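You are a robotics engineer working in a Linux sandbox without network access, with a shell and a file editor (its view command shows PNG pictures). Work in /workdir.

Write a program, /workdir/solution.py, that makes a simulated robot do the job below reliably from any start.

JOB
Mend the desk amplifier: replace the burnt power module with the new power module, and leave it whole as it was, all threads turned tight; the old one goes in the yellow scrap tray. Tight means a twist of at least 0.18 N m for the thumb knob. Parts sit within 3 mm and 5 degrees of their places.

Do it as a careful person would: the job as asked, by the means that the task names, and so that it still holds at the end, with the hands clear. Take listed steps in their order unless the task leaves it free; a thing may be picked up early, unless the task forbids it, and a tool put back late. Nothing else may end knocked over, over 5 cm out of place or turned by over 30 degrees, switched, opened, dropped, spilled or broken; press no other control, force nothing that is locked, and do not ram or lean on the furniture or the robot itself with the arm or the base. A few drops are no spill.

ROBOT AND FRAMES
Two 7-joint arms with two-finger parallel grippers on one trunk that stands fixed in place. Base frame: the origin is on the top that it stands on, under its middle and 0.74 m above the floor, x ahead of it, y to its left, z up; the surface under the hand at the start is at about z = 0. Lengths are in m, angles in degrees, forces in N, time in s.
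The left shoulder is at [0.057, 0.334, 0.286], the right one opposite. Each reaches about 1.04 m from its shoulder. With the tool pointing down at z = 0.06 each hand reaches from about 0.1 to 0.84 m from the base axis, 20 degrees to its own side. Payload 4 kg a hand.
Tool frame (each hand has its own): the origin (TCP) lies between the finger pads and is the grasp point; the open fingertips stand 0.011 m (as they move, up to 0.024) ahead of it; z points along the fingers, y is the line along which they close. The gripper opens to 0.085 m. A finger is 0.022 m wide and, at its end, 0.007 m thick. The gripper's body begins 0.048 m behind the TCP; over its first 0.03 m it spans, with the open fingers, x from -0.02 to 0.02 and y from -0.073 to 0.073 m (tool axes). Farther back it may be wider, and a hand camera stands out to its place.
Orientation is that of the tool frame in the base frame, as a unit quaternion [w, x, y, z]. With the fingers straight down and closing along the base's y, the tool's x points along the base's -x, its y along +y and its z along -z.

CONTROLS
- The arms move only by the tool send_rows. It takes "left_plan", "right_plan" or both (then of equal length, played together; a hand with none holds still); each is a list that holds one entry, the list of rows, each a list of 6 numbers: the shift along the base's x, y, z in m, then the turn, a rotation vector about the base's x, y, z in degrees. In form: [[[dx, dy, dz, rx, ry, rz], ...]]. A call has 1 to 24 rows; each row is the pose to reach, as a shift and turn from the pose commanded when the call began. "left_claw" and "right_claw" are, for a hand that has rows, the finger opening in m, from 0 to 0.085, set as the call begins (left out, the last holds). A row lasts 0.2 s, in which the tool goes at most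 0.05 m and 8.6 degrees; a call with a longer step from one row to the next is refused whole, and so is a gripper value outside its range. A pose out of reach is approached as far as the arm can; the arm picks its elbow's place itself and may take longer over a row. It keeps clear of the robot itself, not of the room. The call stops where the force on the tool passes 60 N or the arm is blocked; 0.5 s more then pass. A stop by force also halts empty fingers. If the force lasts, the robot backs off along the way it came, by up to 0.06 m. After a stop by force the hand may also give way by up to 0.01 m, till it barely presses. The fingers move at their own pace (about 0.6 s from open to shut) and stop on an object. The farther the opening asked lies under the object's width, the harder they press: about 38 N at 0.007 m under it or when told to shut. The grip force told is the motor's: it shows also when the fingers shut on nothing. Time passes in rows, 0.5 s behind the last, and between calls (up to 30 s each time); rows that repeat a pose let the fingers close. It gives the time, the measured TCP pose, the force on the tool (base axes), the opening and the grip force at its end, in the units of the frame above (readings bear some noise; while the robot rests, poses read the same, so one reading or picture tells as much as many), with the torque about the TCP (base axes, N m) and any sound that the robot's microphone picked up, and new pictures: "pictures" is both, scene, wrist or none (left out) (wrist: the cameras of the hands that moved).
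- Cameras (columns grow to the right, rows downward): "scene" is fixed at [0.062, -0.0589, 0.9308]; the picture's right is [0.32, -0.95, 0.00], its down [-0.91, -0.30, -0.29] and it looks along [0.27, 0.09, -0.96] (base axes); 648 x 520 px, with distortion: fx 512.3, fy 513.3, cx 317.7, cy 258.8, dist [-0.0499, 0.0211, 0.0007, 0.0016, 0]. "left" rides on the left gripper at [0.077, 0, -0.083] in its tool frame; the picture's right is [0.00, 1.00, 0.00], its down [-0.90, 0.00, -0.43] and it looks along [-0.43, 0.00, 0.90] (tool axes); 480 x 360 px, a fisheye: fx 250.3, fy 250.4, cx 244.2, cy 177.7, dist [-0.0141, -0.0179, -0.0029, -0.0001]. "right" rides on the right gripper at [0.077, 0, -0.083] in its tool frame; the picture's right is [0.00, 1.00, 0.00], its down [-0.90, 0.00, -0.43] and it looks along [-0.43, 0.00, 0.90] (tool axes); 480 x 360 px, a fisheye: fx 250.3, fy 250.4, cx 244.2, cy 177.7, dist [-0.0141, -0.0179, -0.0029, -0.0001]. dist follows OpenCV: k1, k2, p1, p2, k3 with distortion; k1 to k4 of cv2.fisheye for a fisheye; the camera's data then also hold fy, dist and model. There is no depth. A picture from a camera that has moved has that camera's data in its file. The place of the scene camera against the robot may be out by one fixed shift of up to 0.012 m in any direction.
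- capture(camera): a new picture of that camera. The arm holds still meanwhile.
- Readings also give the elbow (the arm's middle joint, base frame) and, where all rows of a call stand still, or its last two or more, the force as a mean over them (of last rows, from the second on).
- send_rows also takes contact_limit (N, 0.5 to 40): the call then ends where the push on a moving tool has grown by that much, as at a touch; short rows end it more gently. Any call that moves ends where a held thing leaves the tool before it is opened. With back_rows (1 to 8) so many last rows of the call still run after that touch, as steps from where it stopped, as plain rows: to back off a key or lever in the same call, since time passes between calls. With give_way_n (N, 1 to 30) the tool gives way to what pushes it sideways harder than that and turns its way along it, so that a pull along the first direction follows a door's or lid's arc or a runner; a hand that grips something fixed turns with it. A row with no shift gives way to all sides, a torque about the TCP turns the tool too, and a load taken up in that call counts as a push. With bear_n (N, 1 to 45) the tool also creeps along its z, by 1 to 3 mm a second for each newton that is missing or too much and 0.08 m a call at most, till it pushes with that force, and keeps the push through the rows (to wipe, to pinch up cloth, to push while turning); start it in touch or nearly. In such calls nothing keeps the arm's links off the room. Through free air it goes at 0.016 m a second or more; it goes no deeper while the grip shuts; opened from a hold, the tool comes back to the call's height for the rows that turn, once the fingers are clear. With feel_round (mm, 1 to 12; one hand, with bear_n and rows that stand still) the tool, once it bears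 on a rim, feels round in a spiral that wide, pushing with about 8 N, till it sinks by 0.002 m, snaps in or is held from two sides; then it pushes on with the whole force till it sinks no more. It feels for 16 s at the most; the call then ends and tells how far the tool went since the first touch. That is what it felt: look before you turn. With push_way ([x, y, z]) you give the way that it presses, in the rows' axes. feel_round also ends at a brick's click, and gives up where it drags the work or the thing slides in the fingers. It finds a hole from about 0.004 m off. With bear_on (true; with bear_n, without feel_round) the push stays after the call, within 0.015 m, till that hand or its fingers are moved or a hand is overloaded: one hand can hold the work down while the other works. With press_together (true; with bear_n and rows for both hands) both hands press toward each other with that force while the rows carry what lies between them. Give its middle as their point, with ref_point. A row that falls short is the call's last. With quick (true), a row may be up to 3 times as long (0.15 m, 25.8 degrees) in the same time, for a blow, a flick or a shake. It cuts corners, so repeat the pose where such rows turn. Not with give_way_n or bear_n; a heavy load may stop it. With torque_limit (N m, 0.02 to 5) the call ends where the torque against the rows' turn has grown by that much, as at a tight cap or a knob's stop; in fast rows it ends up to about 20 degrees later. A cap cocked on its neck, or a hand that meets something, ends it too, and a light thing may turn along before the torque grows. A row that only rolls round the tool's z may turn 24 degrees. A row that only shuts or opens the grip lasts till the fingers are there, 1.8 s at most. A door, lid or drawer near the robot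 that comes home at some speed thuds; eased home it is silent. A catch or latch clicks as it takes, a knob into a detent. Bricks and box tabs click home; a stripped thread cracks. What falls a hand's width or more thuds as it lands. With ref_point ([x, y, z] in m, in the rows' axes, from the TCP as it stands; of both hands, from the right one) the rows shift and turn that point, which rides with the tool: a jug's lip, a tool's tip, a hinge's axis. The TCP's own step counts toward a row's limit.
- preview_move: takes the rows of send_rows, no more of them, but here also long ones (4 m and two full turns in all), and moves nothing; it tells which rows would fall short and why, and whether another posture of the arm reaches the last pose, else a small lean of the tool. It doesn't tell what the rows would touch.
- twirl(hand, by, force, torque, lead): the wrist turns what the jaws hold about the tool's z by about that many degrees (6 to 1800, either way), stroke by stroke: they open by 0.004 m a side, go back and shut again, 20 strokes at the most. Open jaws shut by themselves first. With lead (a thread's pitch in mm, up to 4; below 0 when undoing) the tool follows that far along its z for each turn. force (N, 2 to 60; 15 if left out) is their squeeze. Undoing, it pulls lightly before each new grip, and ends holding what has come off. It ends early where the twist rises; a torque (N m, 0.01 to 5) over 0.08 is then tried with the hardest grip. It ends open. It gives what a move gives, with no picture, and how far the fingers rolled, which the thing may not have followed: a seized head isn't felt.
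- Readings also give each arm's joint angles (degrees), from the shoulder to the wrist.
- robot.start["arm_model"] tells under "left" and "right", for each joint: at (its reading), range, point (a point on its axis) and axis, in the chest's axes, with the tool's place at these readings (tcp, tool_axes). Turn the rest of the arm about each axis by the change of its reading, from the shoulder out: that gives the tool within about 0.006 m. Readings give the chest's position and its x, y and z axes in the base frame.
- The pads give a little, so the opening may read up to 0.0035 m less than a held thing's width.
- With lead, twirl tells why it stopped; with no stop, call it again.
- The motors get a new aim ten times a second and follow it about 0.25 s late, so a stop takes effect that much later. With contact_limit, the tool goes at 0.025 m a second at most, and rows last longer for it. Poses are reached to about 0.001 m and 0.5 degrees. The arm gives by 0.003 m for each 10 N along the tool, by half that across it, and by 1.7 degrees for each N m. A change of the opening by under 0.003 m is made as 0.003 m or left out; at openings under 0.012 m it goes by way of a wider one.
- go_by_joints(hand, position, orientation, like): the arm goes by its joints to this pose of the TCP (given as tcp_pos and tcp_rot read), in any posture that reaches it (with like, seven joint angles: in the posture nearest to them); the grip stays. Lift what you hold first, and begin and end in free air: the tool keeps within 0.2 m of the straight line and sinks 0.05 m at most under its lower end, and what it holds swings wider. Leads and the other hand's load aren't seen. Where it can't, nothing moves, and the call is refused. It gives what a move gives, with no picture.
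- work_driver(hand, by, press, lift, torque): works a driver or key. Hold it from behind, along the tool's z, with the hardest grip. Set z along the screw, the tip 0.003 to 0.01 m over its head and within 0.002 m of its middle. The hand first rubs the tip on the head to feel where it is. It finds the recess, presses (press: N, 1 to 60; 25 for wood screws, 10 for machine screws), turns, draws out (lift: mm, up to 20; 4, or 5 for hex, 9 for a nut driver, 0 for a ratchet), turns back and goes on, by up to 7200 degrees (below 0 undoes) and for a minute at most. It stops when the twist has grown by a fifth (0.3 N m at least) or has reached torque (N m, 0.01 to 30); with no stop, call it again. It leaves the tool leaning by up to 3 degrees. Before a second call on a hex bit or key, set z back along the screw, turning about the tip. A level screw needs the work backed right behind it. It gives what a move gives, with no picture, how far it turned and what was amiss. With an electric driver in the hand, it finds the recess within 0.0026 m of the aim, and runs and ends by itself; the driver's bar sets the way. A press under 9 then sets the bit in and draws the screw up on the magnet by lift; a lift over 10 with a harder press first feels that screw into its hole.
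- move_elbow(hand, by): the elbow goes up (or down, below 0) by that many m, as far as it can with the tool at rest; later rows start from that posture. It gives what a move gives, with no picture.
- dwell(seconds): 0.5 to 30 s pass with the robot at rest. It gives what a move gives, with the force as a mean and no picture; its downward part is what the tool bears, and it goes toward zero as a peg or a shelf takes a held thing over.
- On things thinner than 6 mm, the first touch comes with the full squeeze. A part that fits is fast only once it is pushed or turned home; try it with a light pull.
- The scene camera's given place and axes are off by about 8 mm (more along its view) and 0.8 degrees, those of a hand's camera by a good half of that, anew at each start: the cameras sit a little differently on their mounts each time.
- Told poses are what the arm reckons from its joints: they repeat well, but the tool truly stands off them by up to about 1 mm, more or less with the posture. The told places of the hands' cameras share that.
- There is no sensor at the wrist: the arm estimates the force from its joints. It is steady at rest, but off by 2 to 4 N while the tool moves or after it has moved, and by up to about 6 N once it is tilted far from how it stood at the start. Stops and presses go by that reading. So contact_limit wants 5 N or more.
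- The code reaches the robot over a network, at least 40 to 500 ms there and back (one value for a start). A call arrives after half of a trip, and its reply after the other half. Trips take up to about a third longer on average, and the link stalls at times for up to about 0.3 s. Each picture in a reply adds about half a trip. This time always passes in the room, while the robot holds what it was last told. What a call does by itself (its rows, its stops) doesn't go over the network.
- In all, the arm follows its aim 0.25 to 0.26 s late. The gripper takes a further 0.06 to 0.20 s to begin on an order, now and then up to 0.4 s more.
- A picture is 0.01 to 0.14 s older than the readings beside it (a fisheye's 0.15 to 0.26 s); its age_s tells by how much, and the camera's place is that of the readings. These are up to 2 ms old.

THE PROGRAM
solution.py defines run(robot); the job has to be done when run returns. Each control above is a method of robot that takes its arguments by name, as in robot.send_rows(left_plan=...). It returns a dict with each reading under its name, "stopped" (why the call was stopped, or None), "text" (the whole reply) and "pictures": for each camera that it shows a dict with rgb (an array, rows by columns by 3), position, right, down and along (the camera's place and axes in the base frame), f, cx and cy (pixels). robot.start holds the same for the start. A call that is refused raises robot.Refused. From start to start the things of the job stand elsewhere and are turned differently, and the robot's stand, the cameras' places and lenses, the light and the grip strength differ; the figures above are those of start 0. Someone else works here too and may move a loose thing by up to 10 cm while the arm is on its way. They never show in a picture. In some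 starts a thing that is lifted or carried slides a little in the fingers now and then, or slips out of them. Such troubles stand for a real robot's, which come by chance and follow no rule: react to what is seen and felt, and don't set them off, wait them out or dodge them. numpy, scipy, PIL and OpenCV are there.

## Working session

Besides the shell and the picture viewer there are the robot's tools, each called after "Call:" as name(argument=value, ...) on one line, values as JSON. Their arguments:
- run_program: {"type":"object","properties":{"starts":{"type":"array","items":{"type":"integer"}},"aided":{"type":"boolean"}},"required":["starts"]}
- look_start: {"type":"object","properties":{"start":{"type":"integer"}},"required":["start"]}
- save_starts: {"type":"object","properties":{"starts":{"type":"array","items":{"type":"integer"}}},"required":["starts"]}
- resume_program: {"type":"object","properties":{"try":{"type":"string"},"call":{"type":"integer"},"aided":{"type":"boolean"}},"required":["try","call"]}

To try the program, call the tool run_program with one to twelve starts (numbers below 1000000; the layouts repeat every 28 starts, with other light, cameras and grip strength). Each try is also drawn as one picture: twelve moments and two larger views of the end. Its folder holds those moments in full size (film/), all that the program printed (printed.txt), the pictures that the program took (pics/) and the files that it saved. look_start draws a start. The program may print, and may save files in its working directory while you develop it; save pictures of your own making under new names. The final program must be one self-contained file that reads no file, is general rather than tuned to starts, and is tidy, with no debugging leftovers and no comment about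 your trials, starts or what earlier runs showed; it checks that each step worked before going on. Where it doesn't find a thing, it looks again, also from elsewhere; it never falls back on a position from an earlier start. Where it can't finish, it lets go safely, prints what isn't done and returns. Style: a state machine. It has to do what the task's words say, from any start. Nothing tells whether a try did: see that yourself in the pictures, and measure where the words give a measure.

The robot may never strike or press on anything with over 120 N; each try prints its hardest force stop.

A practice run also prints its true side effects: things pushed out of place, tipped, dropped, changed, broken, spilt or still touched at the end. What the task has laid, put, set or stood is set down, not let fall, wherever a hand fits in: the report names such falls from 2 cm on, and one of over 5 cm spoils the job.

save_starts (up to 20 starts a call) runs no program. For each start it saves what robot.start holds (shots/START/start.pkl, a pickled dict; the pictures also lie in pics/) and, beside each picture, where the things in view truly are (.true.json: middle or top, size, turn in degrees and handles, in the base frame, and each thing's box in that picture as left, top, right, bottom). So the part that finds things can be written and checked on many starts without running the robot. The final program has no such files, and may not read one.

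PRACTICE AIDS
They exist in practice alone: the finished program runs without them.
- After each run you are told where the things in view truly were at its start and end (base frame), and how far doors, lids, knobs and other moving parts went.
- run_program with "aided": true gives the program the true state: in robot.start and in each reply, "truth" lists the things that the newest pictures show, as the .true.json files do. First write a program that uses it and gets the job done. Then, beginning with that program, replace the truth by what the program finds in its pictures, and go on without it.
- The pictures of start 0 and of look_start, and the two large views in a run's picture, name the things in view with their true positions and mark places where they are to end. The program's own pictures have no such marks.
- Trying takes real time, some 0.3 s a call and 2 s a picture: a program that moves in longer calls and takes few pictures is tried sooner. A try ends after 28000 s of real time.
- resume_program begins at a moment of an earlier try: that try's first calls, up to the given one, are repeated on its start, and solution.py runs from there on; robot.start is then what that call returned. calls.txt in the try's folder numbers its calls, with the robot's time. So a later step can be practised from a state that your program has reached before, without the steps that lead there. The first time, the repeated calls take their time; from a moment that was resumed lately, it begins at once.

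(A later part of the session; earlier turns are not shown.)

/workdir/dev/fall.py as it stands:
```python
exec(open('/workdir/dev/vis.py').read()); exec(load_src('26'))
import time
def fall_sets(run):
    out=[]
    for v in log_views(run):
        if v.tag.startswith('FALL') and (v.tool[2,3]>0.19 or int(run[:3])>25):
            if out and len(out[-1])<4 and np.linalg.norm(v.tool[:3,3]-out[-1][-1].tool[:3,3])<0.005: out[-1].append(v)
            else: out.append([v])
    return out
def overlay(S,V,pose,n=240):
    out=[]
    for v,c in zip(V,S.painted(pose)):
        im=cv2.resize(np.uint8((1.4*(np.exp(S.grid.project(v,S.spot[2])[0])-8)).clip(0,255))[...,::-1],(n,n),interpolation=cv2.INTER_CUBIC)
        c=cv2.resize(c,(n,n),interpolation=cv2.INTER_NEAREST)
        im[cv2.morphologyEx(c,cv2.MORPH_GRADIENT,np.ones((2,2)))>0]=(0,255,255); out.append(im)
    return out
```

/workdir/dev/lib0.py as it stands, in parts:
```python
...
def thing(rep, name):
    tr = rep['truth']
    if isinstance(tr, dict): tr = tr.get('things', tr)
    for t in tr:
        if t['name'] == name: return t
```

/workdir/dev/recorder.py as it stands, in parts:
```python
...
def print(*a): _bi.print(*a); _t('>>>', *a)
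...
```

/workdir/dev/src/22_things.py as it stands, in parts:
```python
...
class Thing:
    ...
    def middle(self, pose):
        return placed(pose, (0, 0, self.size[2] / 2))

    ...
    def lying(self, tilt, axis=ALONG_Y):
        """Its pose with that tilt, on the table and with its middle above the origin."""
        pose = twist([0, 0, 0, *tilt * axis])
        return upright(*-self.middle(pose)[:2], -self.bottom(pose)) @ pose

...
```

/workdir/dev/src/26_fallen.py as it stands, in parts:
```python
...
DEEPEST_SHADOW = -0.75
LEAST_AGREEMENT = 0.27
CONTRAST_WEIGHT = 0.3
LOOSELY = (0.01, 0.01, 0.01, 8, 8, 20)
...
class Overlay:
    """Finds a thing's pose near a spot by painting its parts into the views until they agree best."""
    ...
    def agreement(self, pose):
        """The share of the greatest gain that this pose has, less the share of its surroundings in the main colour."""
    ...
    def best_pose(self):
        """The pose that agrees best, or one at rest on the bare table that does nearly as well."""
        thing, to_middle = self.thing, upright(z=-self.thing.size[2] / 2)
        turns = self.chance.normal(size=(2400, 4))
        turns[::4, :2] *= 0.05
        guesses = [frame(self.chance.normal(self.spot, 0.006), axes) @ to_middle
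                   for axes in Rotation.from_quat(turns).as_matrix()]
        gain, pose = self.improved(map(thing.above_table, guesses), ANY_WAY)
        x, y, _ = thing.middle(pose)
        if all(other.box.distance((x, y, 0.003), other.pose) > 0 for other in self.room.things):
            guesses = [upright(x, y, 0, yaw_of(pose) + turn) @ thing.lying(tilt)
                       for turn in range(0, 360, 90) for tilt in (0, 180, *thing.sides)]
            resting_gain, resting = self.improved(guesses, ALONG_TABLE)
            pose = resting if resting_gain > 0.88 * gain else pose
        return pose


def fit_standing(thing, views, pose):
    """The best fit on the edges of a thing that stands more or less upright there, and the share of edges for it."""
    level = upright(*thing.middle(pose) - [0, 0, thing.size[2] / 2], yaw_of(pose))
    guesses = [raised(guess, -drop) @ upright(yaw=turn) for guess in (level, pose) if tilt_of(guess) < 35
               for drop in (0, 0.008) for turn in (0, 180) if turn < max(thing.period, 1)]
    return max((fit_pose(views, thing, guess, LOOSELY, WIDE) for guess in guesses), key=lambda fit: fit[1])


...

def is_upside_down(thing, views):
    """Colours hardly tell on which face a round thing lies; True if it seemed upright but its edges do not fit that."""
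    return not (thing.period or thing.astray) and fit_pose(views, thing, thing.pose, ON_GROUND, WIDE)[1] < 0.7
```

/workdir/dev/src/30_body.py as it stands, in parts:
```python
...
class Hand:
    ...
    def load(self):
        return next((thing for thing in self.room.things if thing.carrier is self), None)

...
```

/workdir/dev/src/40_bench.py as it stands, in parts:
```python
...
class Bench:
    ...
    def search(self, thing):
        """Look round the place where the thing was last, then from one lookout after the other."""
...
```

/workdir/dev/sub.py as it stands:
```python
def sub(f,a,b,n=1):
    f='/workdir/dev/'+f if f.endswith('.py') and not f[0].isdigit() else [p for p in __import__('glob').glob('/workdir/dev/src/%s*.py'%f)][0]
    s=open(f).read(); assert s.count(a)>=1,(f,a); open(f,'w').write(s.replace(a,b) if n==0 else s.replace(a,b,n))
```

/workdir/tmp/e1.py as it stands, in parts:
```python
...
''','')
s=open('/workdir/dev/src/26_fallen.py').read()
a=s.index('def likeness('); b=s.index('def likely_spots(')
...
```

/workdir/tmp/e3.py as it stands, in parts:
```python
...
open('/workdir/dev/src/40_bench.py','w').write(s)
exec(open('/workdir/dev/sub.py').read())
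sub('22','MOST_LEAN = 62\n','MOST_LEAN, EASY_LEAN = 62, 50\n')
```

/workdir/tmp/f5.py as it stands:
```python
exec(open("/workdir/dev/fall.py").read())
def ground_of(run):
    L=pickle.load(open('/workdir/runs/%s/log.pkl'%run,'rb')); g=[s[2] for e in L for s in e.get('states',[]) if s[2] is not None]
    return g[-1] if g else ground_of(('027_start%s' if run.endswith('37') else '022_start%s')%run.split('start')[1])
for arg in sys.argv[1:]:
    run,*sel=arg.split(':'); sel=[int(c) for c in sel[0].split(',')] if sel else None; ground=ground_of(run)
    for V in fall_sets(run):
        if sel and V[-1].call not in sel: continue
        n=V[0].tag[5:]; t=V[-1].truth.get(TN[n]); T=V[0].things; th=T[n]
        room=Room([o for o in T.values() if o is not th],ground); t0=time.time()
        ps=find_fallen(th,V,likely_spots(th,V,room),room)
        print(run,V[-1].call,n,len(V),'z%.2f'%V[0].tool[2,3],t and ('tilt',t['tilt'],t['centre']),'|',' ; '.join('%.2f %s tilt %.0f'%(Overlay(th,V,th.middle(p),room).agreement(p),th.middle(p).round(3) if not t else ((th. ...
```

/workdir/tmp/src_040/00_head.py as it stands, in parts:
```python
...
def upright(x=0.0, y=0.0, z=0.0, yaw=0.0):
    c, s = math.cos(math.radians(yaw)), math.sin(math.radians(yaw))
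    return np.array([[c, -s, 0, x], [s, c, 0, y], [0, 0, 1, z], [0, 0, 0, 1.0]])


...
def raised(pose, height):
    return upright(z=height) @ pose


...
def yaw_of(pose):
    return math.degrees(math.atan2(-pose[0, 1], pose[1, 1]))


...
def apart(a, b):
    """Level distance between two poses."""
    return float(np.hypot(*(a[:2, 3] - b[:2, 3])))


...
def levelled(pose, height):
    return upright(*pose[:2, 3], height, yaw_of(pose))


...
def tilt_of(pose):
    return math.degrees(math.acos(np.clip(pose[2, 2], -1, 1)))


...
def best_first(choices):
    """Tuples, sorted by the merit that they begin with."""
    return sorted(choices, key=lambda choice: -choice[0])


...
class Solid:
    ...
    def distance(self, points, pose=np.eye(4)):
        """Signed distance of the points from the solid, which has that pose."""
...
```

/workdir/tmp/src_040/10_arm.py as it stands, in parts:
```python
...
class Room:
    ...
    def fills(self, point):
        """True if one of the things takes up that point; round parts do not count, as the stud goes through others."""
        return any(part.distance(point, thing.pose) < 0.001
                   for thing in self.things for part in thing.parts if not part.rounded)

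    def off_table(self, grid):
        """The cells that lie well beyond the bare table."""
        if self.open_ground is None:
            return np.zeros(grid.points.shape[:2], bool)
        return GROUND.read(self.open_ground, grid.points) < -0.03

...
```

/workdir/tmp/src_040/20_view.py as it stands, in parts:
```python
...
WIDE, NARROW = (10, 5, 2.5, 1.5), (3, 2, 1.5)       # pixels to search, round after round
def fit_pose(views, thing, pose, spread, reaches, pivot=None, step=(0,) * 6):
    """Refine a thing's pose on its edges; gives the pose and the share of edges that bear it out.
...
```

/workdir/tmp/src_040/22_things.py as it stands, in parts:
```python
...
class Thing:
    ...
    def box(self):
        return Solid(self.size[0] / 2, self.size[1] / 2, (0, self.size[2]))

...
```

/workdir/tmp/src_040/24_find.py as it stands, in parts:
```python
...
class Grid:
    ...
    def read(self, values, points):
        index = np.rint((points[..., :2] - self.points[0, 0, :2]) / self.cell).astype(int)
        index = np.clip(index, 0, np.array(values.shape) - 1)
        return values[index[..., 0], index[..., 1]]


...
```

```bash
cd /workdir && cat > tmp/g6.py <<'EOF'
import pickle,glob,numpy as np
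np.set_printoptions(precision=1,suppress=True,linewidth=200)
R=[]
for f in sorted(glob.glob('/workdir/runs/0[234]*/log.pkl')):
    run=f.split('/')[-2]; L=pickle.load(open(f,'rb')); prev=None; leant=None
    for i,e in enumerate(L):
        r=e['rep']
        l=[x for x in r.get('text','').split('\n') if 'leant' in x]
        if l and l!=leant: print(run,i,e['call'],l); leant=l
        if e['call']=='go_by_joints' and 'clock' in r and prev is not None and not r['stopped']:
            h=e['kw']['hand']; a=np.array(prev[h+'_joint angles']); b=np.array(r[h+'_joint angles']); k=np.array(e['kw']['like'])
            R.append((run,i,h,L[i-1]['call'],r['clock']-prev['clock'],a,b,k,r['text']))
        if 'left_tcp_pos' in r: prev=r
pickle.dump(R,open('/workdir/tmp/gbj.pkl','wb')); print(len(R))
EOF
python3 tmp/g6.py; cat runs/041_start16/calls.txt | sed -n '320,332p' | cut -c1-260; wc -l tmp/c?.txt
```

```text
041_start16 325 go_by_joints ['the right forearm leant on something, up to 27 N']
041_start16 327 go_by_joints ['the right forearm leant on something, up to 25 N']
041_start16 328 go_by_joints ['the right forearm leant on something, up to 19 N']
041_start16 329 go_by_joints ['the right forearm leant on something, up to 17 N']
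8139
320 1147.9 s send_rows
321 1149.5 s send_rows
322 1150.9 s send_rows
323 1153.8 s go_by_joints
324 1156.7 s go_by_joints
325 1159.0 s go_by_joints
326 1160.4 s go_by_joints
327 1161.6 s go_by_joints
328 1163.0 s go_by_joints
329 1166.7 s go_by_joints
330 1166.8 s capture
331 1172.2 s go_by_joints
332 1172.3 s capture
   57 tmp/c1.txt
   51 tmp/c2.txt
  108 total
```

```bash
cd /workdir && cat > tmp/g7.py <<'EOF'
import pickle,numpy as np
np.set_printoptions(precision=0,suppress=True,linewidth=200)
R=pickle.load(open('/workdir/tmp/gbj.pkl','rb'))
R=[r for r in R if r[3]=='go_by_joints']
D=np.array([np.abs(r[6]-r[5]) for r in R]); t=np.array([r[4] for r in R]); m=D.max(1)
print(len(R))
for lo in range(0,340,20):
    k=(m>=lo)&(m<lo+20)
    if k.sum(): print(lo,k.sum(),np.percentile(t[k]-m[k]/20,[0,5,50,95,99,100]).round(1).tolist())
ex=t-m/20
for i in np.argsort(-ex)[:25]: r=R[i]; print(r[0],r[1],r[2],'%.1f excess %.1f'%(t[i],ex[i]),r[5],r[6],'like off %.0f'%np.abs(r[6]-r[7]).max())
R=pickle.load(open('/workdir/tmp/gbj.pkl','rb'))
off=np.array([np.abs(r[6]-r[7]).max() for r in R]); print('like off',np.percentile(off,[50,90,99,99.9,100]))
for i in np.argsort(-off)[:15]: r=R[i]; print(r[0],r[1],r[2],r[5],r[6],r[7])
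EOF
python3 tmp/g7.py
```

```text
2581
0 85 [0.6, 0.7, 0.8, 1.5, 1.8, 2.0]
20 1667 [0.3, 0.5, 0.8, 1.5, 1.7, 2.0]
40 635 [0.3, 0.4, 0.6, 1.2, 1.5, 3.6]
60 101 [0.1, 0.3, 0.8, 1.2, 1.7, 1.8]
80 45 [0.3, 0.7, 0.9, 1.7, 2.8, 3.0]
100 28 [0.1, 0.2, 0.8, 1.5, 1.6, 1.6]
120 7 [0.2, 0.3, 0.8, 0.9, 0.9, 0.9]
140 4 [0.7, 0.8, 0.9, 1.2, 1.2, 1.2]
160 5 [0.9, 0.9, 0.9, 1.1, 1.1, 1.2]
180 2 [0.8, 0.8, 1.0, 1.3, 1.3, 1.3]
220 2 [0.9, 0.9, 0.9, 1.0, 1.0, 1.0]
039_start1 285 left 6.1 excess 3.6 [ 47.  30. -22. 117.  62.  13. -61.] [ 69.  42. -16. 101.  67.  46. -11.] like off 0
039_start1 249 right 7.4 excess 3.0 [ 75.   9.  39. 123.  -7.  50. -77.] [  36.   62.   71.  121.  -60.  109. -165.] like off 2
041_start25 286 right 6.7 excess 2.7 [ 77.  18.  -4. 128.   2.  49.   0.] [ 53.  40.  27. 126. -29.  78. -80.] like off 1
020_start14 161 left 2.1 excess 2.0 [ 88.  36.  -4.  88.  20.  50. 101.] [ 88.  36.  -5.  88.  20.  50. 103.] like off 2
041_start22 166 right 3.2 excess 2.0 [  2. -25.   0.  70.   0.  70. -74.] [ 26.  -2.   5.  94.   9.  73. -76.] like off 2
022_start31 111 left 3.4 excess 1.9 [  2. -25.   0.  70.   0.  70.  -1.] [ 26.   2. -10.  80.  -1.  62.  28.] like off 4
022_start21 114 right 3.2 excess 1.9 [  2. -25.  -0.  70.   0.  70.  15.] [ 28.   0. -11.  84.  -0.  60.  10.] like off 4
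041_start7 101 left 4.1 excess 1.9 [  1. -25.  -0.  70.  -1.  70. -60.] [  31.    1.   -7.   67.   14.   83. -104.] like off 4
020_start21 123 right 3.2 excess 1.9 [  2. -25.   0.  70.   0.  70.  16.] [29.  0. -9. 84. -1. 60. 12.] like off 3
041_start12 111 right 3.1 excess 1.9 [ 59.  21.  -3. 120.   5.  49. -25.] [ 35.  -2.   3.  95.   2.  60. -24.] like off 5
020_start1 221 right 3.1 excess 1.8 [ 27.  -4.  -5.  96.   2.  55. -54.] [  2. -25.  -0.  70.   0.  70. -55.] like off 0
039_start1 258 left 3.4 excess 1.8 [  -1.  -25.   -0.   70.   -3.   70. -154.] [  30.    7.   -1.   70.   -1.   70. -154.] like off 1
041_start12 164 right 5.5 excess 1.8 [  2. -25.   0.  70.  -1.  70. -23.] [ 26.  -1.  11.  67.   7.  73. -97.] like off 4
039_start7 109 left 4.0 excess 1.8 [  1. -25.  -0.  70.  -1.  70. -59.] [  31.    1.   -6.   67.   14.   83. -104.] like off 4
041_start21 20 left 3.0 excess 1.8 [ 45.  24. -17.  95.   7.  62. 111.] [ 25.  -1.  -7.  82.   4.  66. 111.] like off 2
041_start21 188 left 5.8 excess 1.8 [ 78.  48.  19.  57. -14.  77. 102.] [ 62.  36.  -1. 109. -95.  28. 109.] like off 1
022_start21 39 left 3.1 excess 1.8 [  2. -25.   0.  70.  -0.  70. 113.] [ 25.   2. -13.  90.   7.  57.  94.] like off 3
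039_start11 236 left 2.8 excess 1.8 [ 24.  -6.  -8.  89.   1.  65. -65.] [  3. -25.   0.  70.   0.  70. -65.] like off 1
041_start21 40 left 3.1 excess 1.8 [  1. -25.  -0.  70.  -1.  70. 112.] [ 24.   2. -14.  90.   7.  57.  93.] like off 4
041_start12 3 left 3.2 excess 1.8 [  5. -25.   1.  70.   2.  70. 139.] [ 28.   4. -18.  66.   4.  65. 123.] like off 4
022_start21 116 right 3.5 excess 1.8 [ 60.  25. -14.  98.  -2.  51.   6.] [ 96.  28.  -3. 104.   2.  48.   4.] like off 3
022_start31 39 left 3.0 excess 1.8 [  4. -25.   0.  70.   2.  70. 109.] [ 24.   0. -14.  93.   8.  56.  93.] like off 3
020_start12 3 left 3.2 excess 1.7 [  5. -25.   1.  70.   2.  70. 139.] [ 28.   4. -17.  66.   4.  65. 123.] like off 3
039_start4 61 left 2.4 excess 1.7 [55. 28. -9. 87.  5. 66. 80.] [67. 29. -3. 98.  2. 53. 76.] like off 3
027_start38 82 right 3.0 excess 1.7 [  1. -25.  -0.  70.  -1.  70. 112.] [ 16.  -0. -24.  95.  12.  58. 125.] like off 1
like off [ 1.  4.  7.  9. 11.]
020_start16 257 right [ 31.  23. -50. 120.  24.  49. 128.] [  8.   1. -11. 139.  -1.  39.  11.] [ 19.   1.   0. 140.  -1.  39.  12.]
022_start16 181 left [  -1.  -25.   -0.   70.   -2.   70. -160.] [  35.    4.    0.  102.   -0.   74. -160.] [  43.    4.   10.  102.   -1.   74. -160.]
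022_start16 597 right [  72.    6.    4.   94.   -0.   80. -158.] [  39.   -2.   29.  101.   -2.   79. -159.] [  30.   -2.   20.  101.   -3.   79. -158.]
022_start16 465 right [  72.    6.    4.   94.   -0.   80. -158.] [  39.   -2.   29.  101.   -2.   79. -159.] [  30.   -2.   20.  101.   -3.   79. -158.]
022_start28 460 right [  72.    6.    4.   94.   -0.   80. -158.] [  39.   -2.   29.  101.   -2.   79. -158.] [  30.   -2.   20.  101.   -3.   79. -158.]
022_start16 421 right [  72.    6.    3.   94.   -0.   80. -158.] [  39.   -2.   29.  101.   -2.   79. -159.] [  30.   -2.   20.  101.   -3.   79. -158.]
022_start28 152 right [  72.    6.    4.   94.   -0.   80. -158.] [  39.   -2.   29.  101.   -2.   79. -159.] [  30.   -2.   20.  101.   -3.   79. -158.]
022_start21 83 right [ 60.  14.  -1. 122.   1.  44.  15.] [34.  1. 18. 99. -0. 80. 15.] [25.  1.  9. 99. -0. 80. 15.]
020_start14 140 right [  71.    6.    3.   94.   -0.   80. -158.] [  39.   -2.   29.  101.   -2.   79. -159.] [  30.   -2.   20.  101.   -3.   79. -159.]
022_start28 284 right [  71.    6.    4.   94.   -0.   80. -158.] [  39.   -2.   29.  101.   -2.   79. -158.] [  30.   -2.   20.  101.   -3.   79. -158.]
022_start16 509 right [  71.    6.    3.   94.   -0.   80. -158.] [  38.   -2.   29.  101.   -2.   79. -159.] [  30.   -2.   20.  101.   -3.   79. -159.]
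020_start11 130 left [  1. -25.  -0.  70.  -1.  70. -58.] [ 27.   4.   1. 114.  -0.  62. -95.] [ 35.   4.  10. 113.  -1.  62. -94.]
020_start21 90 right [ 60.  14.  -1. 122.   0.  44.  16.] [34.  0. 18. 99. -0. 80. 17.] [25.  1.  9. 99. -0. 80. 16.]
041_start26 240 left [  3. -25.   0.  70.   0.  70. 104.] [ 30.   5.  11.  90.  -5.  95. 113.] [ 37.   5.  20.  90.  -6.  95. 114.]
022_start16 533 left [  -1.  -25.   -1.   70.   -2.   70. -160.] [  35.    4.    1.  102.    0.   74. -161.] [  43.    4.   10.  102.   -1.   74. -160.]
```

```bash
cd /workdir && sleep 560; wc -l tmp/c?.txt; tail -n 2 tmp/c1.txt; tail -n 2 tmp/c2.txt
```

```text
  101 tmp/c1.txt
   94 tmp/c2.txt
  195 total
TRUE  041_start14 123 lid z0.15 a 0.82 d 0.00 - tilt 0/0 [-1.  1.  0.] | s 1.00 aq 0.82 tilt 0 [-0.  0.  0.]
TRUE  041_start14 123 lid z0.15 a 0.81 d 0.00 - tilt 0/0 [2. 1. 0.] | s 1.00 aq 0.82 tilt 0 [-0.  0.  0.]
TRUE  039_start10 143 burnt z0.16 a 0.47 d 0.00 - tilt 0/0 [-1. -0. -0.] | s 0.89 aq 0.47 tilt 0 [-1. -0.  1.]
TRUE  039_start10 143 burnt z0.16 a 0.48 d 0.00 - tilt 0/0 [-1. -0. -0.] | s 0.89 aq 0.47 tilt 0 [-1. -0.  1.]
```

```bash
cd /workdir && sleep 570; wc -l tmp/c?.txt; cat tmp/c1.txt tmp/c2.txt | grep TRUE | sort -k7 -n | head -50
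```

```text
  156 tmp/c1.txt
  153 tmp/c2.txt
  309 total
TRUE  039_start11 102 burnt z0.20 a -0.13 d 0.02 - tilt 94/0 [ 0. -2. -2.] | s 0.84 aq 0.46 tilt 1 [-0. -0. -1.]
TRUE  039_start1 156 burnt z0.17 a -0.06 d 0.01 - tilt 28/0 [-5. -0.  0.] | s 0.37 aq -0.29 tilt 15 [-6.  3.  1.]
TRUE  039_start0 207 new m z0.20 a 0.55 d 0.00 - tilt 0/0 [ 0. -0.  1.] | s 0.99 aq 0.55 tilt 0 [ 0. -0.  1.]
TRUE  039_start0 207 new m z0.20 a 0.56 d 0.00 - tilt 1/0 [ 0. -1. -0.] | s 0.99 aq 0.55 tilt 0 [ 0. -0.  1.]
TRUE  039_start0 215 new m z0.17 a 0.53 d 0.00 - tilt 1/0 [ 0. -1.  0.] | s 0.94 aq 0.53 tilt 1 [ 0. -0.  1.]
TRUE  039_start0 215 new m z0.17 a 0.53 d 0.00 - tilt 1/0 [ 0. -1. -0.] | s 0.94 aq 0.53 tilt 1 [ 0. -0.  1.]
TRUE  039_start0 238 new m z0.20 a 0.53 d 0.00 - tilt 0/0 [ 1.  0. -0.] | s 0.97 aq 0.53 tilt 1 [-0.  0.  0.]
TRUE  039_start0 238 new m z0.20 a 0.54 d 0.00 - tilt 0/0 [ 0.  1. -0.] | s 0.97 aq 0.53 tilt 1 [-0.  0.  0.]
TRUE  039_start0 246 new m z0.16 a 0.54 d 0.00 - tilt 0/0 [ 0. -0. -0.] | s 0.94 aq 0.53 tilt 0 [0. 0. 1.]
TRUE  039_start0 246 new m z0.16 a 0.54 d 0.00 - tilt 0/0 [-0. -0. -0.] | s 0.94 aq 0.53 tilt 0 [0. 0. 1.]
TRUE  039_start1 354 new m z0.29 a 0.38 d 0.10 - tilt 103/103 [-1. -1. -0.] | s 0.25 aq -0.59 tilt 7 [ 4. 15. 27.]
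TRUE  039_start1 380 new m z0.20 a 0.50 d 0.00 - tilt 0/0 [-0. -0. -0.] | s 0.96 aq 0.50 tilt 0 [-0.  0.  0.]
TRUE  039_start1 380 new m z0.20 a 0.51 d 0.00 - tilt 0/0 [-1. -0. -0.] | s 0.96 aq 0.50 tilt 0 [-0.  0.  0.]
TRUE  039_start1 388 new m z0.16 a 0.49 d 0.00 - tilt 0/0 [-1.  0. -0.] | s 0.96 aq 0.49 tilt 0 [-0.  0.  0.]
TRUE  039_start1 388 new m z0.16 a 0.50 d 0.00 - tilt 0/0 [-0. -0. -0.] | s 0.96 aq 0.49 tilt 0 [-0.  0.  0.]
TRUE  039_start11 186 new m z0.20 a 0.50 d 0.01 - tilt 0/0 [ 0.  0. -0.] | s 0.98 aq 0.50 tilt 0 [ 0.  0. -0.]
TRUE  039_start11 186 new m z0.20 a 0.51 d 0.01 - tilt 0/0 [ 0.  0. -0.] | s 0.98 aq 0.50 tilt 0 [ 0.  0. -0.]
TRUE  039_start11 194 new m z0.16 a 0.46 d 0.01 - tilt 0/0 [-0.  0. -0.] | s 0.97 aq 0.47 tilt 1 [ 0.  0. -1.]
TRUE  039_start11 194 new m z0.16 a 0.47 d 0.01 - tilt 0/0 [ 0. -0. -0.] | s 0.97 aq 0.47 tilt 1 [ 0.  0. -1.]
TRUE  041_start13 347 new m z0.20 a 0.56 d 0.08 - tilt 103/103 [ 0.  0. -0.] | s 0.22 aq -0.36 tilt 3 [-4. -5. -2.]
TRUE  041_start13 347 new m z0.20 a 0.56 d 0.08 - tilt 103/103 [ 1.  0. -0.] | s 0.23 aq -0.36 tilt 3 [-4. -5. -2.]
TRUE  041_start13 355 new m z0.16 a 0.61 d 0.08 - tilt 103/103 [ 1.  0. -0.] | s 0.19 aq -0.27 tilt 7 [-7. -4. -7.]
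TRUE  041_start13 355 new m z0.16 a 0.61 d 0.08 - tilt 103/103 [ 1.  0. -0.] | s 0.20 aq -0.31 tilt 10 [-7. -5. -4.]
TRUE  041_start13 377 new m z0.20 a 0.58 d 0.00 - tilt 103/103 [-0.  1. -0.] | s 0.20 aq -0.22 tilt 5 [ -3.  -8. -10.]
TRUE  041_start13 377 new m z0.20 a 0.59 d 0.00 - tilt 103/103 [-0.  1. -0.] | s 0.20 aq -0.24 tilt 6 [-4. -7. -9.]
TRUE  041_start13 385 new m z0.16 a 0.57 d 0.00 - tilt 103/103 [-1.  1. -0.] | s 0.20 aq -0.37 tilt 11 [-4. -5. -4.]
TRUE  041_start13 385 new m z0.16 a 0.58 d 0.00 - tilt 103/103 [-0.  1. -0.] | s 0.20 aq -0.37 tilt 11 [-4. -5. -5.]
TRUE  041_start13 385 new m z0.16 a 0.59 d 0.00 - tilt 103/103 [ 0.  1. -0.] | s 0.19 aq -0.37 tilt 11 [-4. -5. -4.]
TRUE  041_start13 437 new m z0.20 a 0.60 d 0.00 - tilt 103/103 [ 1.  0. -0.] | s 0.21 aq -0.32 tilt 5 [ -3.  -8. -10.]
TRUE  041_start13 437 new m z0.20 a 0.60 d 0.00 - tilt 103/103 [ 1.  1. -0.] | s 0.20 aq -0.31 tilt 5 [ -3.  -8. -11.]
TRUE  041_start13 445 new m z0.16 a 0.57 d 0.00 - tilt 103/103 [ 1.  0. -0.] | s 0.18 aq -0.37 tilt 9 [-5. -8. -4.]
TRUE  041_start13 445 new m z0.16 a 0.58 d 0.00 - tilt 103/103 [ 0.  1. -0.] | s 0.19 aq -0.32 tilt 9 [-3. -6. -3.]
TRUE  041_start13 445 new m z0.16 a 0.58 d 0.00 - tilt 103/103 [ 1.  0. -0.] | s 0.18 aq -0.27 tilt 8 [-3. -5. -3.]
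TRUE  041_start13 527 new m z0.20 a 0.59 d 0.00 - tilt 103/103 [ 0. -0. -0.] | s 0.19 aq -0.23 tilt 5 [ -4.  -8. -11.]
TRUE  041_start13 527 new m z0.20 a 0.59 d 0.00 - tilt 103/103 [-0. -0. -0.] | s 0.19 aq -0.36 tilt 9 [-4. -7. -3.]
TRUE  041_start13 535 new m z0.16 a 0.56 d 0.00 - tilt 103/103 [-0.  0. -0.] | s 0.19 aq -0.29 tilt 11 [-5. -5. -3.]
TRUE  041_start13 535 new m z0.16 a 0.57 d 0.00 - tilt 103/103 [-1.  0. -0.] | s 0.18 aq -0.36 tilt 12 [-6. -7. -5.]
TRUE  041_start12 145 burnt z0.24 a 0.07 d 0.04 - tilt 35/0 [ 8. -5.  5.] | s 0.45 aq 0.07 tilt 25 [ 2. -3. 22.]
TRUE  039_start11 371 thumb z0.30 a 0.17 d 0.11 - tilt 180/180 [-4.  2.  0.] | s 0.82 aq 0.22 tilt 3 [ 0. -1. -2.]
TRUE  039_start11 371 thumb z0.30 a 0.18 d 0.11 - tilt 0/180 [-3.  0.  0.] | s 0.81 aq 0.22 tilt 3 [ 0. -1. -2.]
TRUE  041_start12 145 burnt z0.24 a 0.20 d 0.03 - tilt 52/0 [-0.  2.  4.] | s 0.33 aq 0.06 tilt 18 [-6.  0. -9.]
TRUE  039_start11 363 thumb z0.28 a 0.24 d 0.11 - tilt 90/180 [-2. -1.  7.] | s 0.80 aq 0.24 tilt 8 [-1. -2.  0.]
TRUE  039_start11 363 thumb z0.28 a 0.24 d 0.11 - tilt 90/180 [-2. -1.  7.] | s 0.81 aq 0.24 tilt 8 [-1. -2.  0.]
TRUE  041_start12 129 burnt z0.17 a 0.26 d 0.03 - tilt 13/0 [ 1.  0. 12.] | s 0.62 aq 0.31 tilt 11 [ 0.  2. -0.]
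TRUE  041_start12 129 burnt z0.17 a 0.26 d 0.03 - tilt 14/0 [ 0. -0. 13.] | s 0.62 aq 0.31 tilt 11 [ 0.  2. -0.]
TRUE  041_start12 153 burnt z0.16 a 0.28 d 0.03 - tilt 13/0 [ 0.  0. 12.] | s 0.60 aq 0.31 tilt 10 [1. 1. 1.]
TRUE  041_start16 153 burnt z0.20 a 0.29 d 0.18 - tilt 0/0 [ 0. -1. -0.] | s 0.85 aq 0.29 tilt 0 [-0. -1. -1.]
TRUE  041_start16 161 burnt z0.28 a 0.31 d 0.18 - tilt 0/0 [-0. -2. -0.] | s 0.82 aq 0.32 tilt 0 [ 1. -1. -2.]
TRUE  041_start16 161 burnt z0.28 a 0.32 d 0.18 - tilt 0/0 [ 0. -2. -0.] | s 0.82 aq 0.32 tilt 0 [ 1. -1. -2.]
TRUE  039_start11 344 thumb z0.15 a 0.33 d 0.11 - tilt 0/180 [-3. -0.  0.] | s 0.60 aq 0.44 tilt 3 [-0.  1. -4.]
```

```bash
cd /workdir && cat > tmp/g8.py <<'EOF'
import re,sys
R=[]
for l in open('/workdir/tmp/c1.txt').readlines()+open('/workdir/tmp/c2.txt').readlines():
    m=re.search(r' a (\S+) d (\S+) (\S) .*\| s (\S+) aq (\S+)',l)
    if m: R.append((l.startswith('TRUE'),float(m[1]),float(m[2]),m[3]=='F',float(m[4]),float(m[5]),l.strip()))
print(len(R))
print('false by agreement'); [print(r[-1]) for r in sorted([r for r in R if not r[0] and not r[3]],key=lambda r:-r[1]/(1+min(r[2],.25)))[:14]]
print('false by edges'); [print(r[-1]) for r in sorted([r for r in R if not r[0]],key=lambda r:-r[4])[:14]]
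print('true low'); [print(r[-1]) for r in sorted([r for r in R if r[0]],key=lambda r:r[1]/(1+min(r[2],.25)))[:30]]
EOF
python3 tmp/g8.py; tail -qn 1 tmp/c1.txt tmp/c2.txt
```

```text
311
false by agreement
false 039_start11 254 lid z0.17 a 0.52 d 0.04 - tilt 0/25 [ 12.   6. -22.] | s 0.79 aq 0.71 tilt 25 [-0.  1.  0.]
false 039_start11 246 lid z0.20 a 0.52 d 0.05 - tilt 0/25 [  4.  -2. -22.] | s 0.81 aq 0.75 tilt 25 [-0.  1.  0.]
false 039_start11 254 lid z0.17 a 0.48 d 0.04 - tilt 0/25 [  8.  -6. -22.] | s 0.70 aq 0.70 tilt 25 [-0.  1.  0.]
false 041_start13 192 burnt z0.20 a 0.34 d 0.07 - tilt 89/0 [-77.  36.  12.] | s 0.28 aq 0.01 tilt 20 [-82.  37.   6.]
false 041_start13 227 burnt z0.20 a 0.27 d 0.04 - tilt 84/103 [-121.  -20.   15.] | s 0.26 aq 0.05 tilt 13 [-123.  -17.   10.]
false 041_start12 153 burnt z0.16 a 0.26 d 0.03 - tilt 15/0 [ 1. -0. 16.] | s 0.60 aq 0.31 tilt 10 [1. 1. 1.]
false 041_start12 153 burnt z0.16 a 0.26 d 0.03 - tilt 17/0 [ 1. -0. 17.] | s 0.60 aq 0.31 tilt 10 [1. 1. 1.]
false 041_start13 227 burnt z0.20 a 0.26 d 0.05 - tilt 83/103 [-133.  -38.   14.] | s 0.27 aq -0.06 tilt 28 [-141.  -40.    0.]
false 039_start1 179 burnt z0.20 a 0.25 d 0.07 - tilt 86/0 [-11.  89.  11.] | s 0.24 aq 0.04 tilt 24 [-14.  95.   2.]
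false 041_start12 161 burnt z0.28 a 0.24 d 0.03 - tilt 13/0 [ 2. -4. 20.] | s 0.54 aq 0.09 tilt 14 [ 1. -3. 27.]
false 041_start13 192 burnt z0.20 a 0.25 d 0.08 - tilt 86/0 [-92.  16.  12.] | s 0.29 aq 0.02 tilt 26 [-100.   15.   -1.]
false 041_start13 260 burnt z0.20 a 0.25 d 0.09 - tilt 83/103 [20. 87. 11.] | s 0.24 aq -0.23 tilt 7 [15. 87. 14.]
false 039_start11 141 burnt z0.16 a 0.22 d 0.08 - tilt 87/0 [-86. -31.   4.] | s 0.26 aq -0.05 tilt 16 [-91. -36.   8.]
false 041_start16 161 burnt z0.28 a 0.20 d 0.10 - tilt 88/0 [-162.   41.   11.] | s 0.32 aq 0.19 tilt 35 [-163.   32.  -16.]
false by edges
false 039_start11 246 lid z0.20 a 0.52 d 0.05 - tilt 0/25 [  4.  -2. -22.] | s 0.81 aq 0.75 tilt 25 [-0.  1.  0.]
false 039_start11 254 lid z0.17 a 0.52 d 0.04 - tilt 0/25 [ 12.   6. -22.] | s 0.79 aq 0.71 tilt 25 [-0.  1.  0.]
false 039_start11 254 lid z0.17 a 0.48 d 0.04 - tilt 0/25 [  8.  -6. -22.] | s 0.70 aq 0.70 tilt 25 [-0.  1.  0.]
false 041_start12 153 burnt z0.16 a 0.26 d 0.03 - tilt 15/0 [ 1. -0. 16.] | s 0.60 aq 0.31 tilt 10 [1. 1. 1.]
false 041_start12 153 burnt z0.16 a 0.26 d 0.03 - tilt 17/0 [ 1. -0. 17.] | s 0.60 aq 0.31 tilt 10 [1. 1. 1.]
false 041_start12 161 burnt z0.28 a 0.24 d 0.03 - tilt 13/0 [ 2. -4. 20.] | s 0.54 aq 0.09 tilt 14 [ 1. -3. 27.]
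false 041_start12 173 burnt z0.24 a 0.10 d 0.01 - tilt 116/0 [-19.   6.   2.] | s 0.53 aq -0.09 tilt 14 [-13.  -1.  -2.]
false 041_start12 68 thumb z0.20 a -0.01 d 0.22 - tilt 53/0 [  88. -205.   15.] | s 0.50 aq -0.18 tilt 40 [  91. -200.   11.]
false 041_start12 76 thumb z0.15 a 0.03 d 0.22 - tilt 46/0 [  89. -206.   16.] | s 0.48 aq -0.14 tilt 8 [  94. -199.   20.]
false 039_start11 110 burnt z0.16 a -0.15 d 0.03 - tilt 96/0 [  4. -16.   5.] | s 0.41 aq -0.21 tilt 8 [ -2. -17.  -1.]
false 039_start11 371 thumb z0.30 a 0.16 d 0.07 F tilt 71/180 [-26. -60.  27.] | s 0.41 aq 0.01 tilt 2 [-23. -50.  19.]
false 041_start12 173 burnt z0.24 a 0.03 d 0.02 - tilt 109/0 [ -6. -19.   5.] | s 0.40 aq -0.14 tilt 21 [-12. -14.  -5.]
false 041_start14 281 thumb z0.20 a -0.62 d 0.09 F tilt 90/0 [64. 72.  7.] | s 0.40 aq -0.77 tilt 6 [70. 68. 17.]
false 039_start11 194 new m z0.16 a -0.41 d 0.24 - tilt 104/0 [ 21. 237.  48.] | s 0.39 aq -0.43 tilt 20 [ 18. 245.  48.]
true low
TRUE  039_start11 102 burnt z0.20 a -0.13 d 0.02 - tilt 94/0 [ 0. -2. -2.] | s 0.84 aq 0.46 tilt 1 [-0. -0. -1.]
TRUE  039_start1 156 burnt z0.17 a -0.06 d 0.01 - tilt 28/0 [-5. -0.  0.] | s 0.37 aq -0.29 tilt 15 [-6.  3.  1.]
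TRUE  041_start12 145 burnt z0.24 a 0.07 d 0.04 - tilt 35/0 [ 8. -5.  5.] | s 0.45 aq 0.07 tilt 25 [ 2. -3. 22.]
TRUE  039_start11 371 thumb z0.30 a 0.17 d 0.11 - tilt 180/180 [-4.  2.  0.] | s 0.82 aq 0.22 tilt 3 [ 0. -1. -2.]
TRUE  039_start11 371 thumb z0.30 a 0.18 d 0.11 - tilt 0/180 [-3.  0.  0.] | s 0.81 aq 0.22 tilt 3 [ 0. -1. -2.]
TRUE  041_start12 145 burnt z0.24 a 0.20 d 0.03 - tilt 52/0 [-0.  2.  4.] | s 0.33 aq 0.06 tilt 18 [-6.  0. -9.]
TRUE  039_start11 363 thumb z0.28 a 0.24 d 0.11 - tilt 90/180 [-2. -1.  7.] | s 0.80 aq 0.24 tilt 8 [-1. -2.  0.]
TRUE  039_start11 363 thumb z0.28 a 0.24 d 0.11 - tilt 90/180 [-2. -1.  7.] | s 0.81 aq 0.24 tilt 8 [-1. -2.  0.]
TRUE  041_start16 153 burnt z0.20 a 0.29 d 0.18 - tilt 0/0 [ 0. -1. -0.] | s 0.85 aq 0.29 tilt 0 [-0. -1. -1.]
TRUE  041_start12 129 burnt z0.17 a 0.26 d 0.03 - tilt 13/0 [ 1.  0. 12.] | s 0.62 aq 0.31 tilt 11 [ 0.  2. -0.]
TRUE  041_start12 129 burnt z0.17 a 0.26 d 0.03 - tilt 14/0 [ 0. -0. 13.] | s 0.62 aq 0.31 tilt 11 [ 0.  2. -0.]
TRUE  041_start16 161 burnt z0.28 a 0.31 d 0.18 - tilt 0/0 [-0. -2. -0.] | s 0.82 aq 0.32 tilt 0 [ 1. -1. -2.]
TRUE  041_start16 161 burnt z0.28 a 0.32 d 0.18 - tilt 0/0 [ 0. -2. -0.] | s 0.82 aq 0.32 tilt 0 [ 1. -1. -2.]
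TRUE  041_start12 153 burnt z0.16 a 0.28 d 0.03 - tilt 13/0 [ 0.  0. 12.] | s 0.60 aq 0.31 tilt 10 [1. 1. 1.]
TRUE  039_start11 344 thumb z0.15 a 0.33 d 0.11 - tilt 0/180 [-3. -0.  0.] | s 0.60 aq 0.44 tilt 3 [-0.  1. -4.]
TRUE  039_start11 344 thumb z0.15 a 0.34 d 0.11 - tilt 0/180 [-3.  0.  0.] | s 0.61 aq 0.45 tilt 7 [ 0.  1. -4.]
TRUE  039_start1 354 new m z0.29 a 0.38 d 0.10 - tilt 103/103 [-1. -1. -0.] | s 0.25 aq -0.59 tilt 7 [ 4. 15. 27.]
TRUE  041_start12 145 burnt z0.24 a 0.36 d 0.02 - tilt 10/0 [ 3.  0. -2.] | s 0.43 aq 0.31 tilt 13 [4. 3. 0.]
TRUE  041_start12 121 burnt z0.20 a 0.37 d 0.02 - tilt 4/0 [ 1. -1.  3.] | s 0.74 aq 0.42 tilt 0 [-0.  0. -2.]
TRUE  039_start1 266 burnt z0.20 a 0.37 d 0.00 - tilt 103/103 [ 0. -0. -0.] | s 0.30 aq -0.56 tilt 24 [-1.  1. -7.]
TRUE  041_start12 121 burnt z0.20 a 0.39 d 0.02 - tilt 2/0 [ 1. -1.  1.] | s 0.74 aq 0.42 tilt 1 [-0.  0. -2.]
TRUE  041_start16 177 burnt z0.30 a 0.46 d 0.18 - tilt 0/0 [ 0. -2. -0.] | s 0.81 aq 0.46 tilt 0 [ 0. -2. -2.]
TRUE  041_start16 187 burnt z0.16 a 0.46 d 0.18 - tilt 0/0 [-0. -0. -0.] | s 0.83 aq 0.46 tilt 0 [-0. -0. -0.]
TRUE  039_start1 148 burnt z0.20 a 0.39 d 0.00 - tilt 4/0 [-0. -0.  0.] | s 0.85 aq 0.39 tilt 0 [ 0. -0.  2.]
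TRUE  039_start1 274 burnt z0.16 a 0.39 d 0.00 - tilt 103/103 [-0. -0. -0.] | s 0.28 aq -0.54 tilt 20 [ 3. -1.  3.]
TRUE  039_start11 333 thumb z0.20 a 0.44 d 0.11 - tilt 0/180 [-1. -1.  0.] | s 0.74 aq 0.50 tilt 4 [ 0. -0. -4.]
TRUE  039_start1 309 burnt z0.16 a 0.42 d 0.01 - tilt 0/0 [-0. -0. -0.] | s 0.88 aq 0.42 tilt 0 [-0. -0.  0.]
TRUE  039_start1 309 burnt z0.16 a 0.42 d 0.01 - tilt 0/0 [-0. -0. -0.] | s 0.88 aq 0.42 tilt 0 [-0. -0.  0.]
TRUE  039_start1 156 burnt z0.17 a 0.42 d 0.00 - tilt 1/0 [0. 0. 1.] | s 0.84 aq 0.41 tilt 1 [ 0. -0.  0.]
TRUE  039_start1 179 burnt z0.20 a 0.42 d 0.00 - tilt 0/0 [ 0. -0. -0.] | s 0.89 aq 0.42 tilt 0 [ 0. -0. -0.]
TRUE  041_start17 187 lid z0.20 a 0.76 d 0.00 - tilt 0/0 [ 2. -0.  0.] | s 1.00 aq 0.76 tilt 0 [-0. -0.  0.]
false 039_start11 475 thumb z0.20 a -0.17 d 0.13 - tilt 114/90 [-83. -87.  69.] | s 0.29 aq -0.26 tilt 7 [-84. -88.  51.]
```

```bash
cd /workdir && pkill -f g3.py; cat > tmp/e4.py <<'EOF'
exec(open('/workdir/dev/sub.py').read())
sub('10','''    def off_table(self, grid):''','''    def bare_under(self, point):
        """True if none of the things stands on the table below that point."""
        return all(thing.box.distance((*point[:2], 0.003), thing.pose) > 0 for thing in self.things)

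    def off_table(self, grid):''')
sub('26','''        x, y, _ = thing.middle(pose)
        if all(other.box.distance((x, y, 0.003), other.pose) > 0 for other in self.room.things):
            guesses = [upright(x, y, 0, yaw_of(pose) + turn) @ thing.lying(tilt)
''','''        middle = thing.middle(pose)
        if self.room.bare_under(middle):
            guesses = [upright(*middle[:2], 0, yaw_of(pose) + turn) @ thing.lying(tilt)
''')
s=open('/workdir/dev/src/26_fallen.py').read()
a=s.index('def fit_standing('); b=s.index('def is_upside_down(')
s=s[:a]+'''def fit_standing(thing, views, near, room):
    """The best fit on the edges of a thing that stands more or less upright near a pose, and the share for it."""
    level = upright(*thing.middle(near) - [0, 0, thing.size[2] / 2], yaw_of(near))
    guesses = [raised(guess, -drop) @ upright(yaw=turn) for guess in (level, near) if tilt_of(guess) < 35
               for drop in (0, 0.008) for turn in ((0, 180) if thing.period == 360 else (0,))]
    pose, support = max((fit_pose(views, thing, guess, LOOSELY, WIDE) for guess in guesses), key=lambda fit: fit[1])
    on_table = tilt_of(pose) < 10 and pose[2, 3] < 0.003 and room.bare_under(pose[:3, 3])
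    return levelled(pose, 0.0) if on_table else pose, support


def find_fallen(thing, views, spots, room):
    """Poses for a thing that lies anyhow near these spots, the best first; far from its last place, fewer count."""
    rated = []
    for pose in (Overlay(thing, views, spot, room).best_pose() for spot in spots):
        standing, support = fit_standing(thing, views, pose, room)
        if support > (0.58 if thing.period else 0.75):      # most edges of a round thing also fit it upside down
            pose = standing
        evidence = Overlay(thing, views, thing.middle(pose), room).agreement(pose) + max(support - 0.55, 0)
        if not room.fills(thing.middle(pose)):
            rated.append((evidence / (1 + min(apart(pose, thing.pose), 0.25)), pose))
    return [pose for merit, pose in best_first(rated) if merit > LEAST_EVIDENCE]


'''+s[b:]
s=s.replace('LEAST_AGREEMENT','LEAST_EVIDENCE')
open('/workdir/dev/src/26_fallen.py','w').write(s)
EOF
python3 tmp/e4.py; awk 'length>120' dev/src/*.py; export OMP_NUM_THREADS=1 OPENBLAS_NUM_THREADS=1
(python3 tmp/f5.py 041_start26:119,127,143,162,170 041_start22:192,200,208,143,163,56,64 041_start13:142,150,158,166 > tmp/o1.txt 2>&1 &); python3 tmp/f5.py 041_start12:121,129,137,145,153,161 041_start7:58,66,74,133,143 039_start11:102,110,246,254,333,344,363; sleep 20; cat tmp/o1.txt
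```

```text
041_start12 121 burnt module 4 z0.20 ('tilt', 0, [0.162, -0.081, 0.025]) | 0.42 [-0.  0. -2.] tilt 1 ; 0.42 [-0.  0. -2.] tilt 0 35s
041_start12 129 burnt module 4 z0.17 ('tilt', 0, [0.162, -0.081, 0.025]) | 0.31 [ 0.  2. -0.] tilt 11 ; 0.31 [ 0.  2. -0.] tilt 11 35s
041_start12 137 burnt module 4 z0.17 ('tilt', 0, [0.162, -0.081, 0.025]) | 0.32 [1. 2. 0.] tilt 10 ; 0.31 [1. 2. 0.] tilt 10 35s
041_start12 145 burnt module 4 z0.24 ('tilt', 0, [0.162, -0.081, 0.025]) | 0.36 [ 3.  0. -2.] tilt 10 33s
041_start12 153 burnt module 4 z0.16 ('tilt', 0, [0.162, -0.081, 0.025]) | 0.31 [1. 1. 1.] tilt 10 ; 0.31 [1. 1. 1.] tilt 10 ; 0.31 [1. 1. 1.] tilt 10 36s
041_start12 161 burnt module 4 z0.28 ('tilt', 0, [0.162, -0.081, 0.025]) |  32s
041_start7 58 thumb knob 4 z0.20 ('tilt', 0, [0.208, 0.13, 0.059]) | 0.43 [-1. -0.  1.] tilt 3 ; 0.44 [-1.  0.  1.] tilt 17 18s
041_start7 66 thumb knob 4 z0.20 ('tilt', 0, [0.208, 0.13, 0.059]) | 0.39 [-1. -1.  3.] tilt 2 ; 0.40 [-1.  1. -1.] tilt 5 17s
041_start7 74 thumb knob 4 z0.28 ('tilt', 0, [0.208, 0.13, 0.059]) |  17s
041_start7 133 thumb knob 4 z0.30 ('tilt', 0, [0.208, 0.13, 0.059]) | 0.46 [-2.  0. -1.] tilt 2 ; 0.46 [-2.  1. -2.] tilt 2 ; 0.46 [-2.  0. -1.] tilt 1 16s
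041_start7 143 thumb knob 4 z0.20 ('tilt', 0, [0.208, 0.13, 0.059]) | 0.41 [-1. -1. -1.] tilt 4 ; 0.39 [-1. -1.  2.] tilt 4 18s
039_start11 102 burnt module 4 z0.20 ('tilt', 0, [0.199, -0.011, 0.026]) | 0.47 [-0. -0. -1.] tilt 1 ; 0.47 [-0. -0. -1.] tilt 1 ; 0.46 [-0. -0. -1.] tilt 1 37s
039_start11 110 burnt module 4 z0.16 ('tilt', 0, [0.199, -0.011, 0.026]) | 0.46 [-0.  0. -0.] tilt 1 ; 0.46 [-0.  0. -0.] tilt 1 36s
039_start11 246 lid 4 z0.20 ('tilt', 25, [0.104, 0.022, 0.035]) | 0.75 [-0.  1.  0.] tilt 25 ; 0.75 [-0.  1.  0.] tilt 25 23s
039_start11 254 lid 4 z0.17 ('tilt', 25, [0.104, 0.022, 0.035]) | 0.71 [-0.  1.  0.] tilt 25 ; 0.71 [-0.  1.  0.] tilt 25 ; 0.70 [-0.  1.  0.] tilt 25 32s
039_start11 333 thumb knob 4 z0.20 ('tilt', 180, [0.279, 0.036, 0.007]) | 0.50 [-0.  0.  0.] tilt 180 ; 0.44 [-1. -1.  0.] tilt 0 21s
039_start11 344 thumb knob 4 z0.15 ('tilt', 180, [0.279, 0.036, 0.007]) | 0.34 [-3.  0.  0.] tilt 0 ; 0.33 [-3. -0.  0.] tilt 0 20s
039_start11 363 thumb knob 4 z0.28 ('tilt', 180, [0.279, 0.036, 0.007]) | 0.22 [-1. -3.  0.] tilt 0 ; 0.22 [-1. -3.  0.] tilt 0 20s
041_start26 119 burnt module 4 z0.20 ('tilt', 17, [0.231, 0.227, 0.025]) | 0.58 [ 0. -0.  0.] tilt 17 ; 0.58 [ 0. -0.  0.] tilt 17 35s
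041_start26 127 burnt module 4 z0.28 ('tilt', 17, [0.231, 0.227, 0.025]) | 0.62 [ 0. -0.  0.] tilt 18 34s
041_start26 143 burnt module 4 z0.30 ('tilt', 17, [0.231, 0.227, 0.025]) | 0.57 [0. 1. 2.] tilt 19 ; 0.39 [0. 2. 0.] tilt 11 36s
041_start26 162 burnt module 4 z0.34 ('tilt', 17, [0.231, 0.227, 0.025]) |  32s
041_start26 170 burnt module 4 z0.28 ('tilt', 17, [0.231, 0.227, 0.025]) |  32s
041_start22 56 thumb knob 4 z0.20 ('tilt', 24, [0.221, 0.074, 0.083]) | 1.02 [-1. -0.  0.] tilt 24 ; 1.02 [-0. -0.  0.] tilt 22 ; 0.99 [-0.  0. -0.] tilt 16 17s
041_start22 64 thumb knob 4 z0.22 ('tilt', 24, [0.221, 0.074, 0.083]) | 0.99 [-1. -0.  0.] tilt 25 ; 0.95 [0. 0. 1.] tilt 16 18s
041_start22 143 burnt module 4 z0.20 ('tilt', 131, [0.017, -0.272, 0.037]) | 0.50 [-2.  1.  5.] tilt 127 ; 0.50 [-2.  1.  4.] tilt 127 ; 0.49 [-1.  1.  6.] tilt 126 45s
041_start22 163 burnt module 4 z0.24 ('tilt', 160, [0.012, -0.273, 0.025]) | 0.59 [0. 0. 3.] tilt 155 ; 0.58 [ 0. -1.  4.] tilt 148 ; 0.58 [ 0. -0.  2.] tilt 154 45s
041_start22 192 burnt module 4 z0.24 ('tilt', 103, [0.068, -0.203, 0.023]) | 0.73 [ 2. -1. -1.] tilt 94 32s
041_start22 200 burnt module 4 z0.28 ('tilt', 103, [0.068, -0.203, 0.023]) | 0.57 [ 1. -1.  2.] tilt 102 14s
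041_start22 208 burnt module 4 z0.29 ('tilt', 103, [0.068, -0.203, 0.023]) | 0.67 [-1.  1. -1.] tilt 109 14s
041_start13 142 burnt module 4 z0.20 ('tilt', 0, [0.25, 0.198, 0.022]) | 0.69 [-0.  0. -1.] tilt 0 ; 0.69 [-0.  0. -1.] tilt 0 ; 0.69 [-0.  0. -1.] tilt 0 40s
041_start13 150 burnt module 4 z0.28 ('tilt', 0, [0.25, 0.198, 0.022]) | 0.59 [ 0. -1. -1.] tilt 1 ; 0.59 [ 0. -1. -1.] tilt 1 ; 0.59 [ 0. -1. -1.] tilt 1 40s
041_start13 158 burnt module 4 z0.29 ('tilt', 0, [0.25, 0.198, 0.022]) | 0.70 [-1. -1. -2.] tilt 0 ; 0.70 [-1. -1. -2.] tilt 0 ; 0.70 [-1. -1. -2.] tilt 0 38s
```

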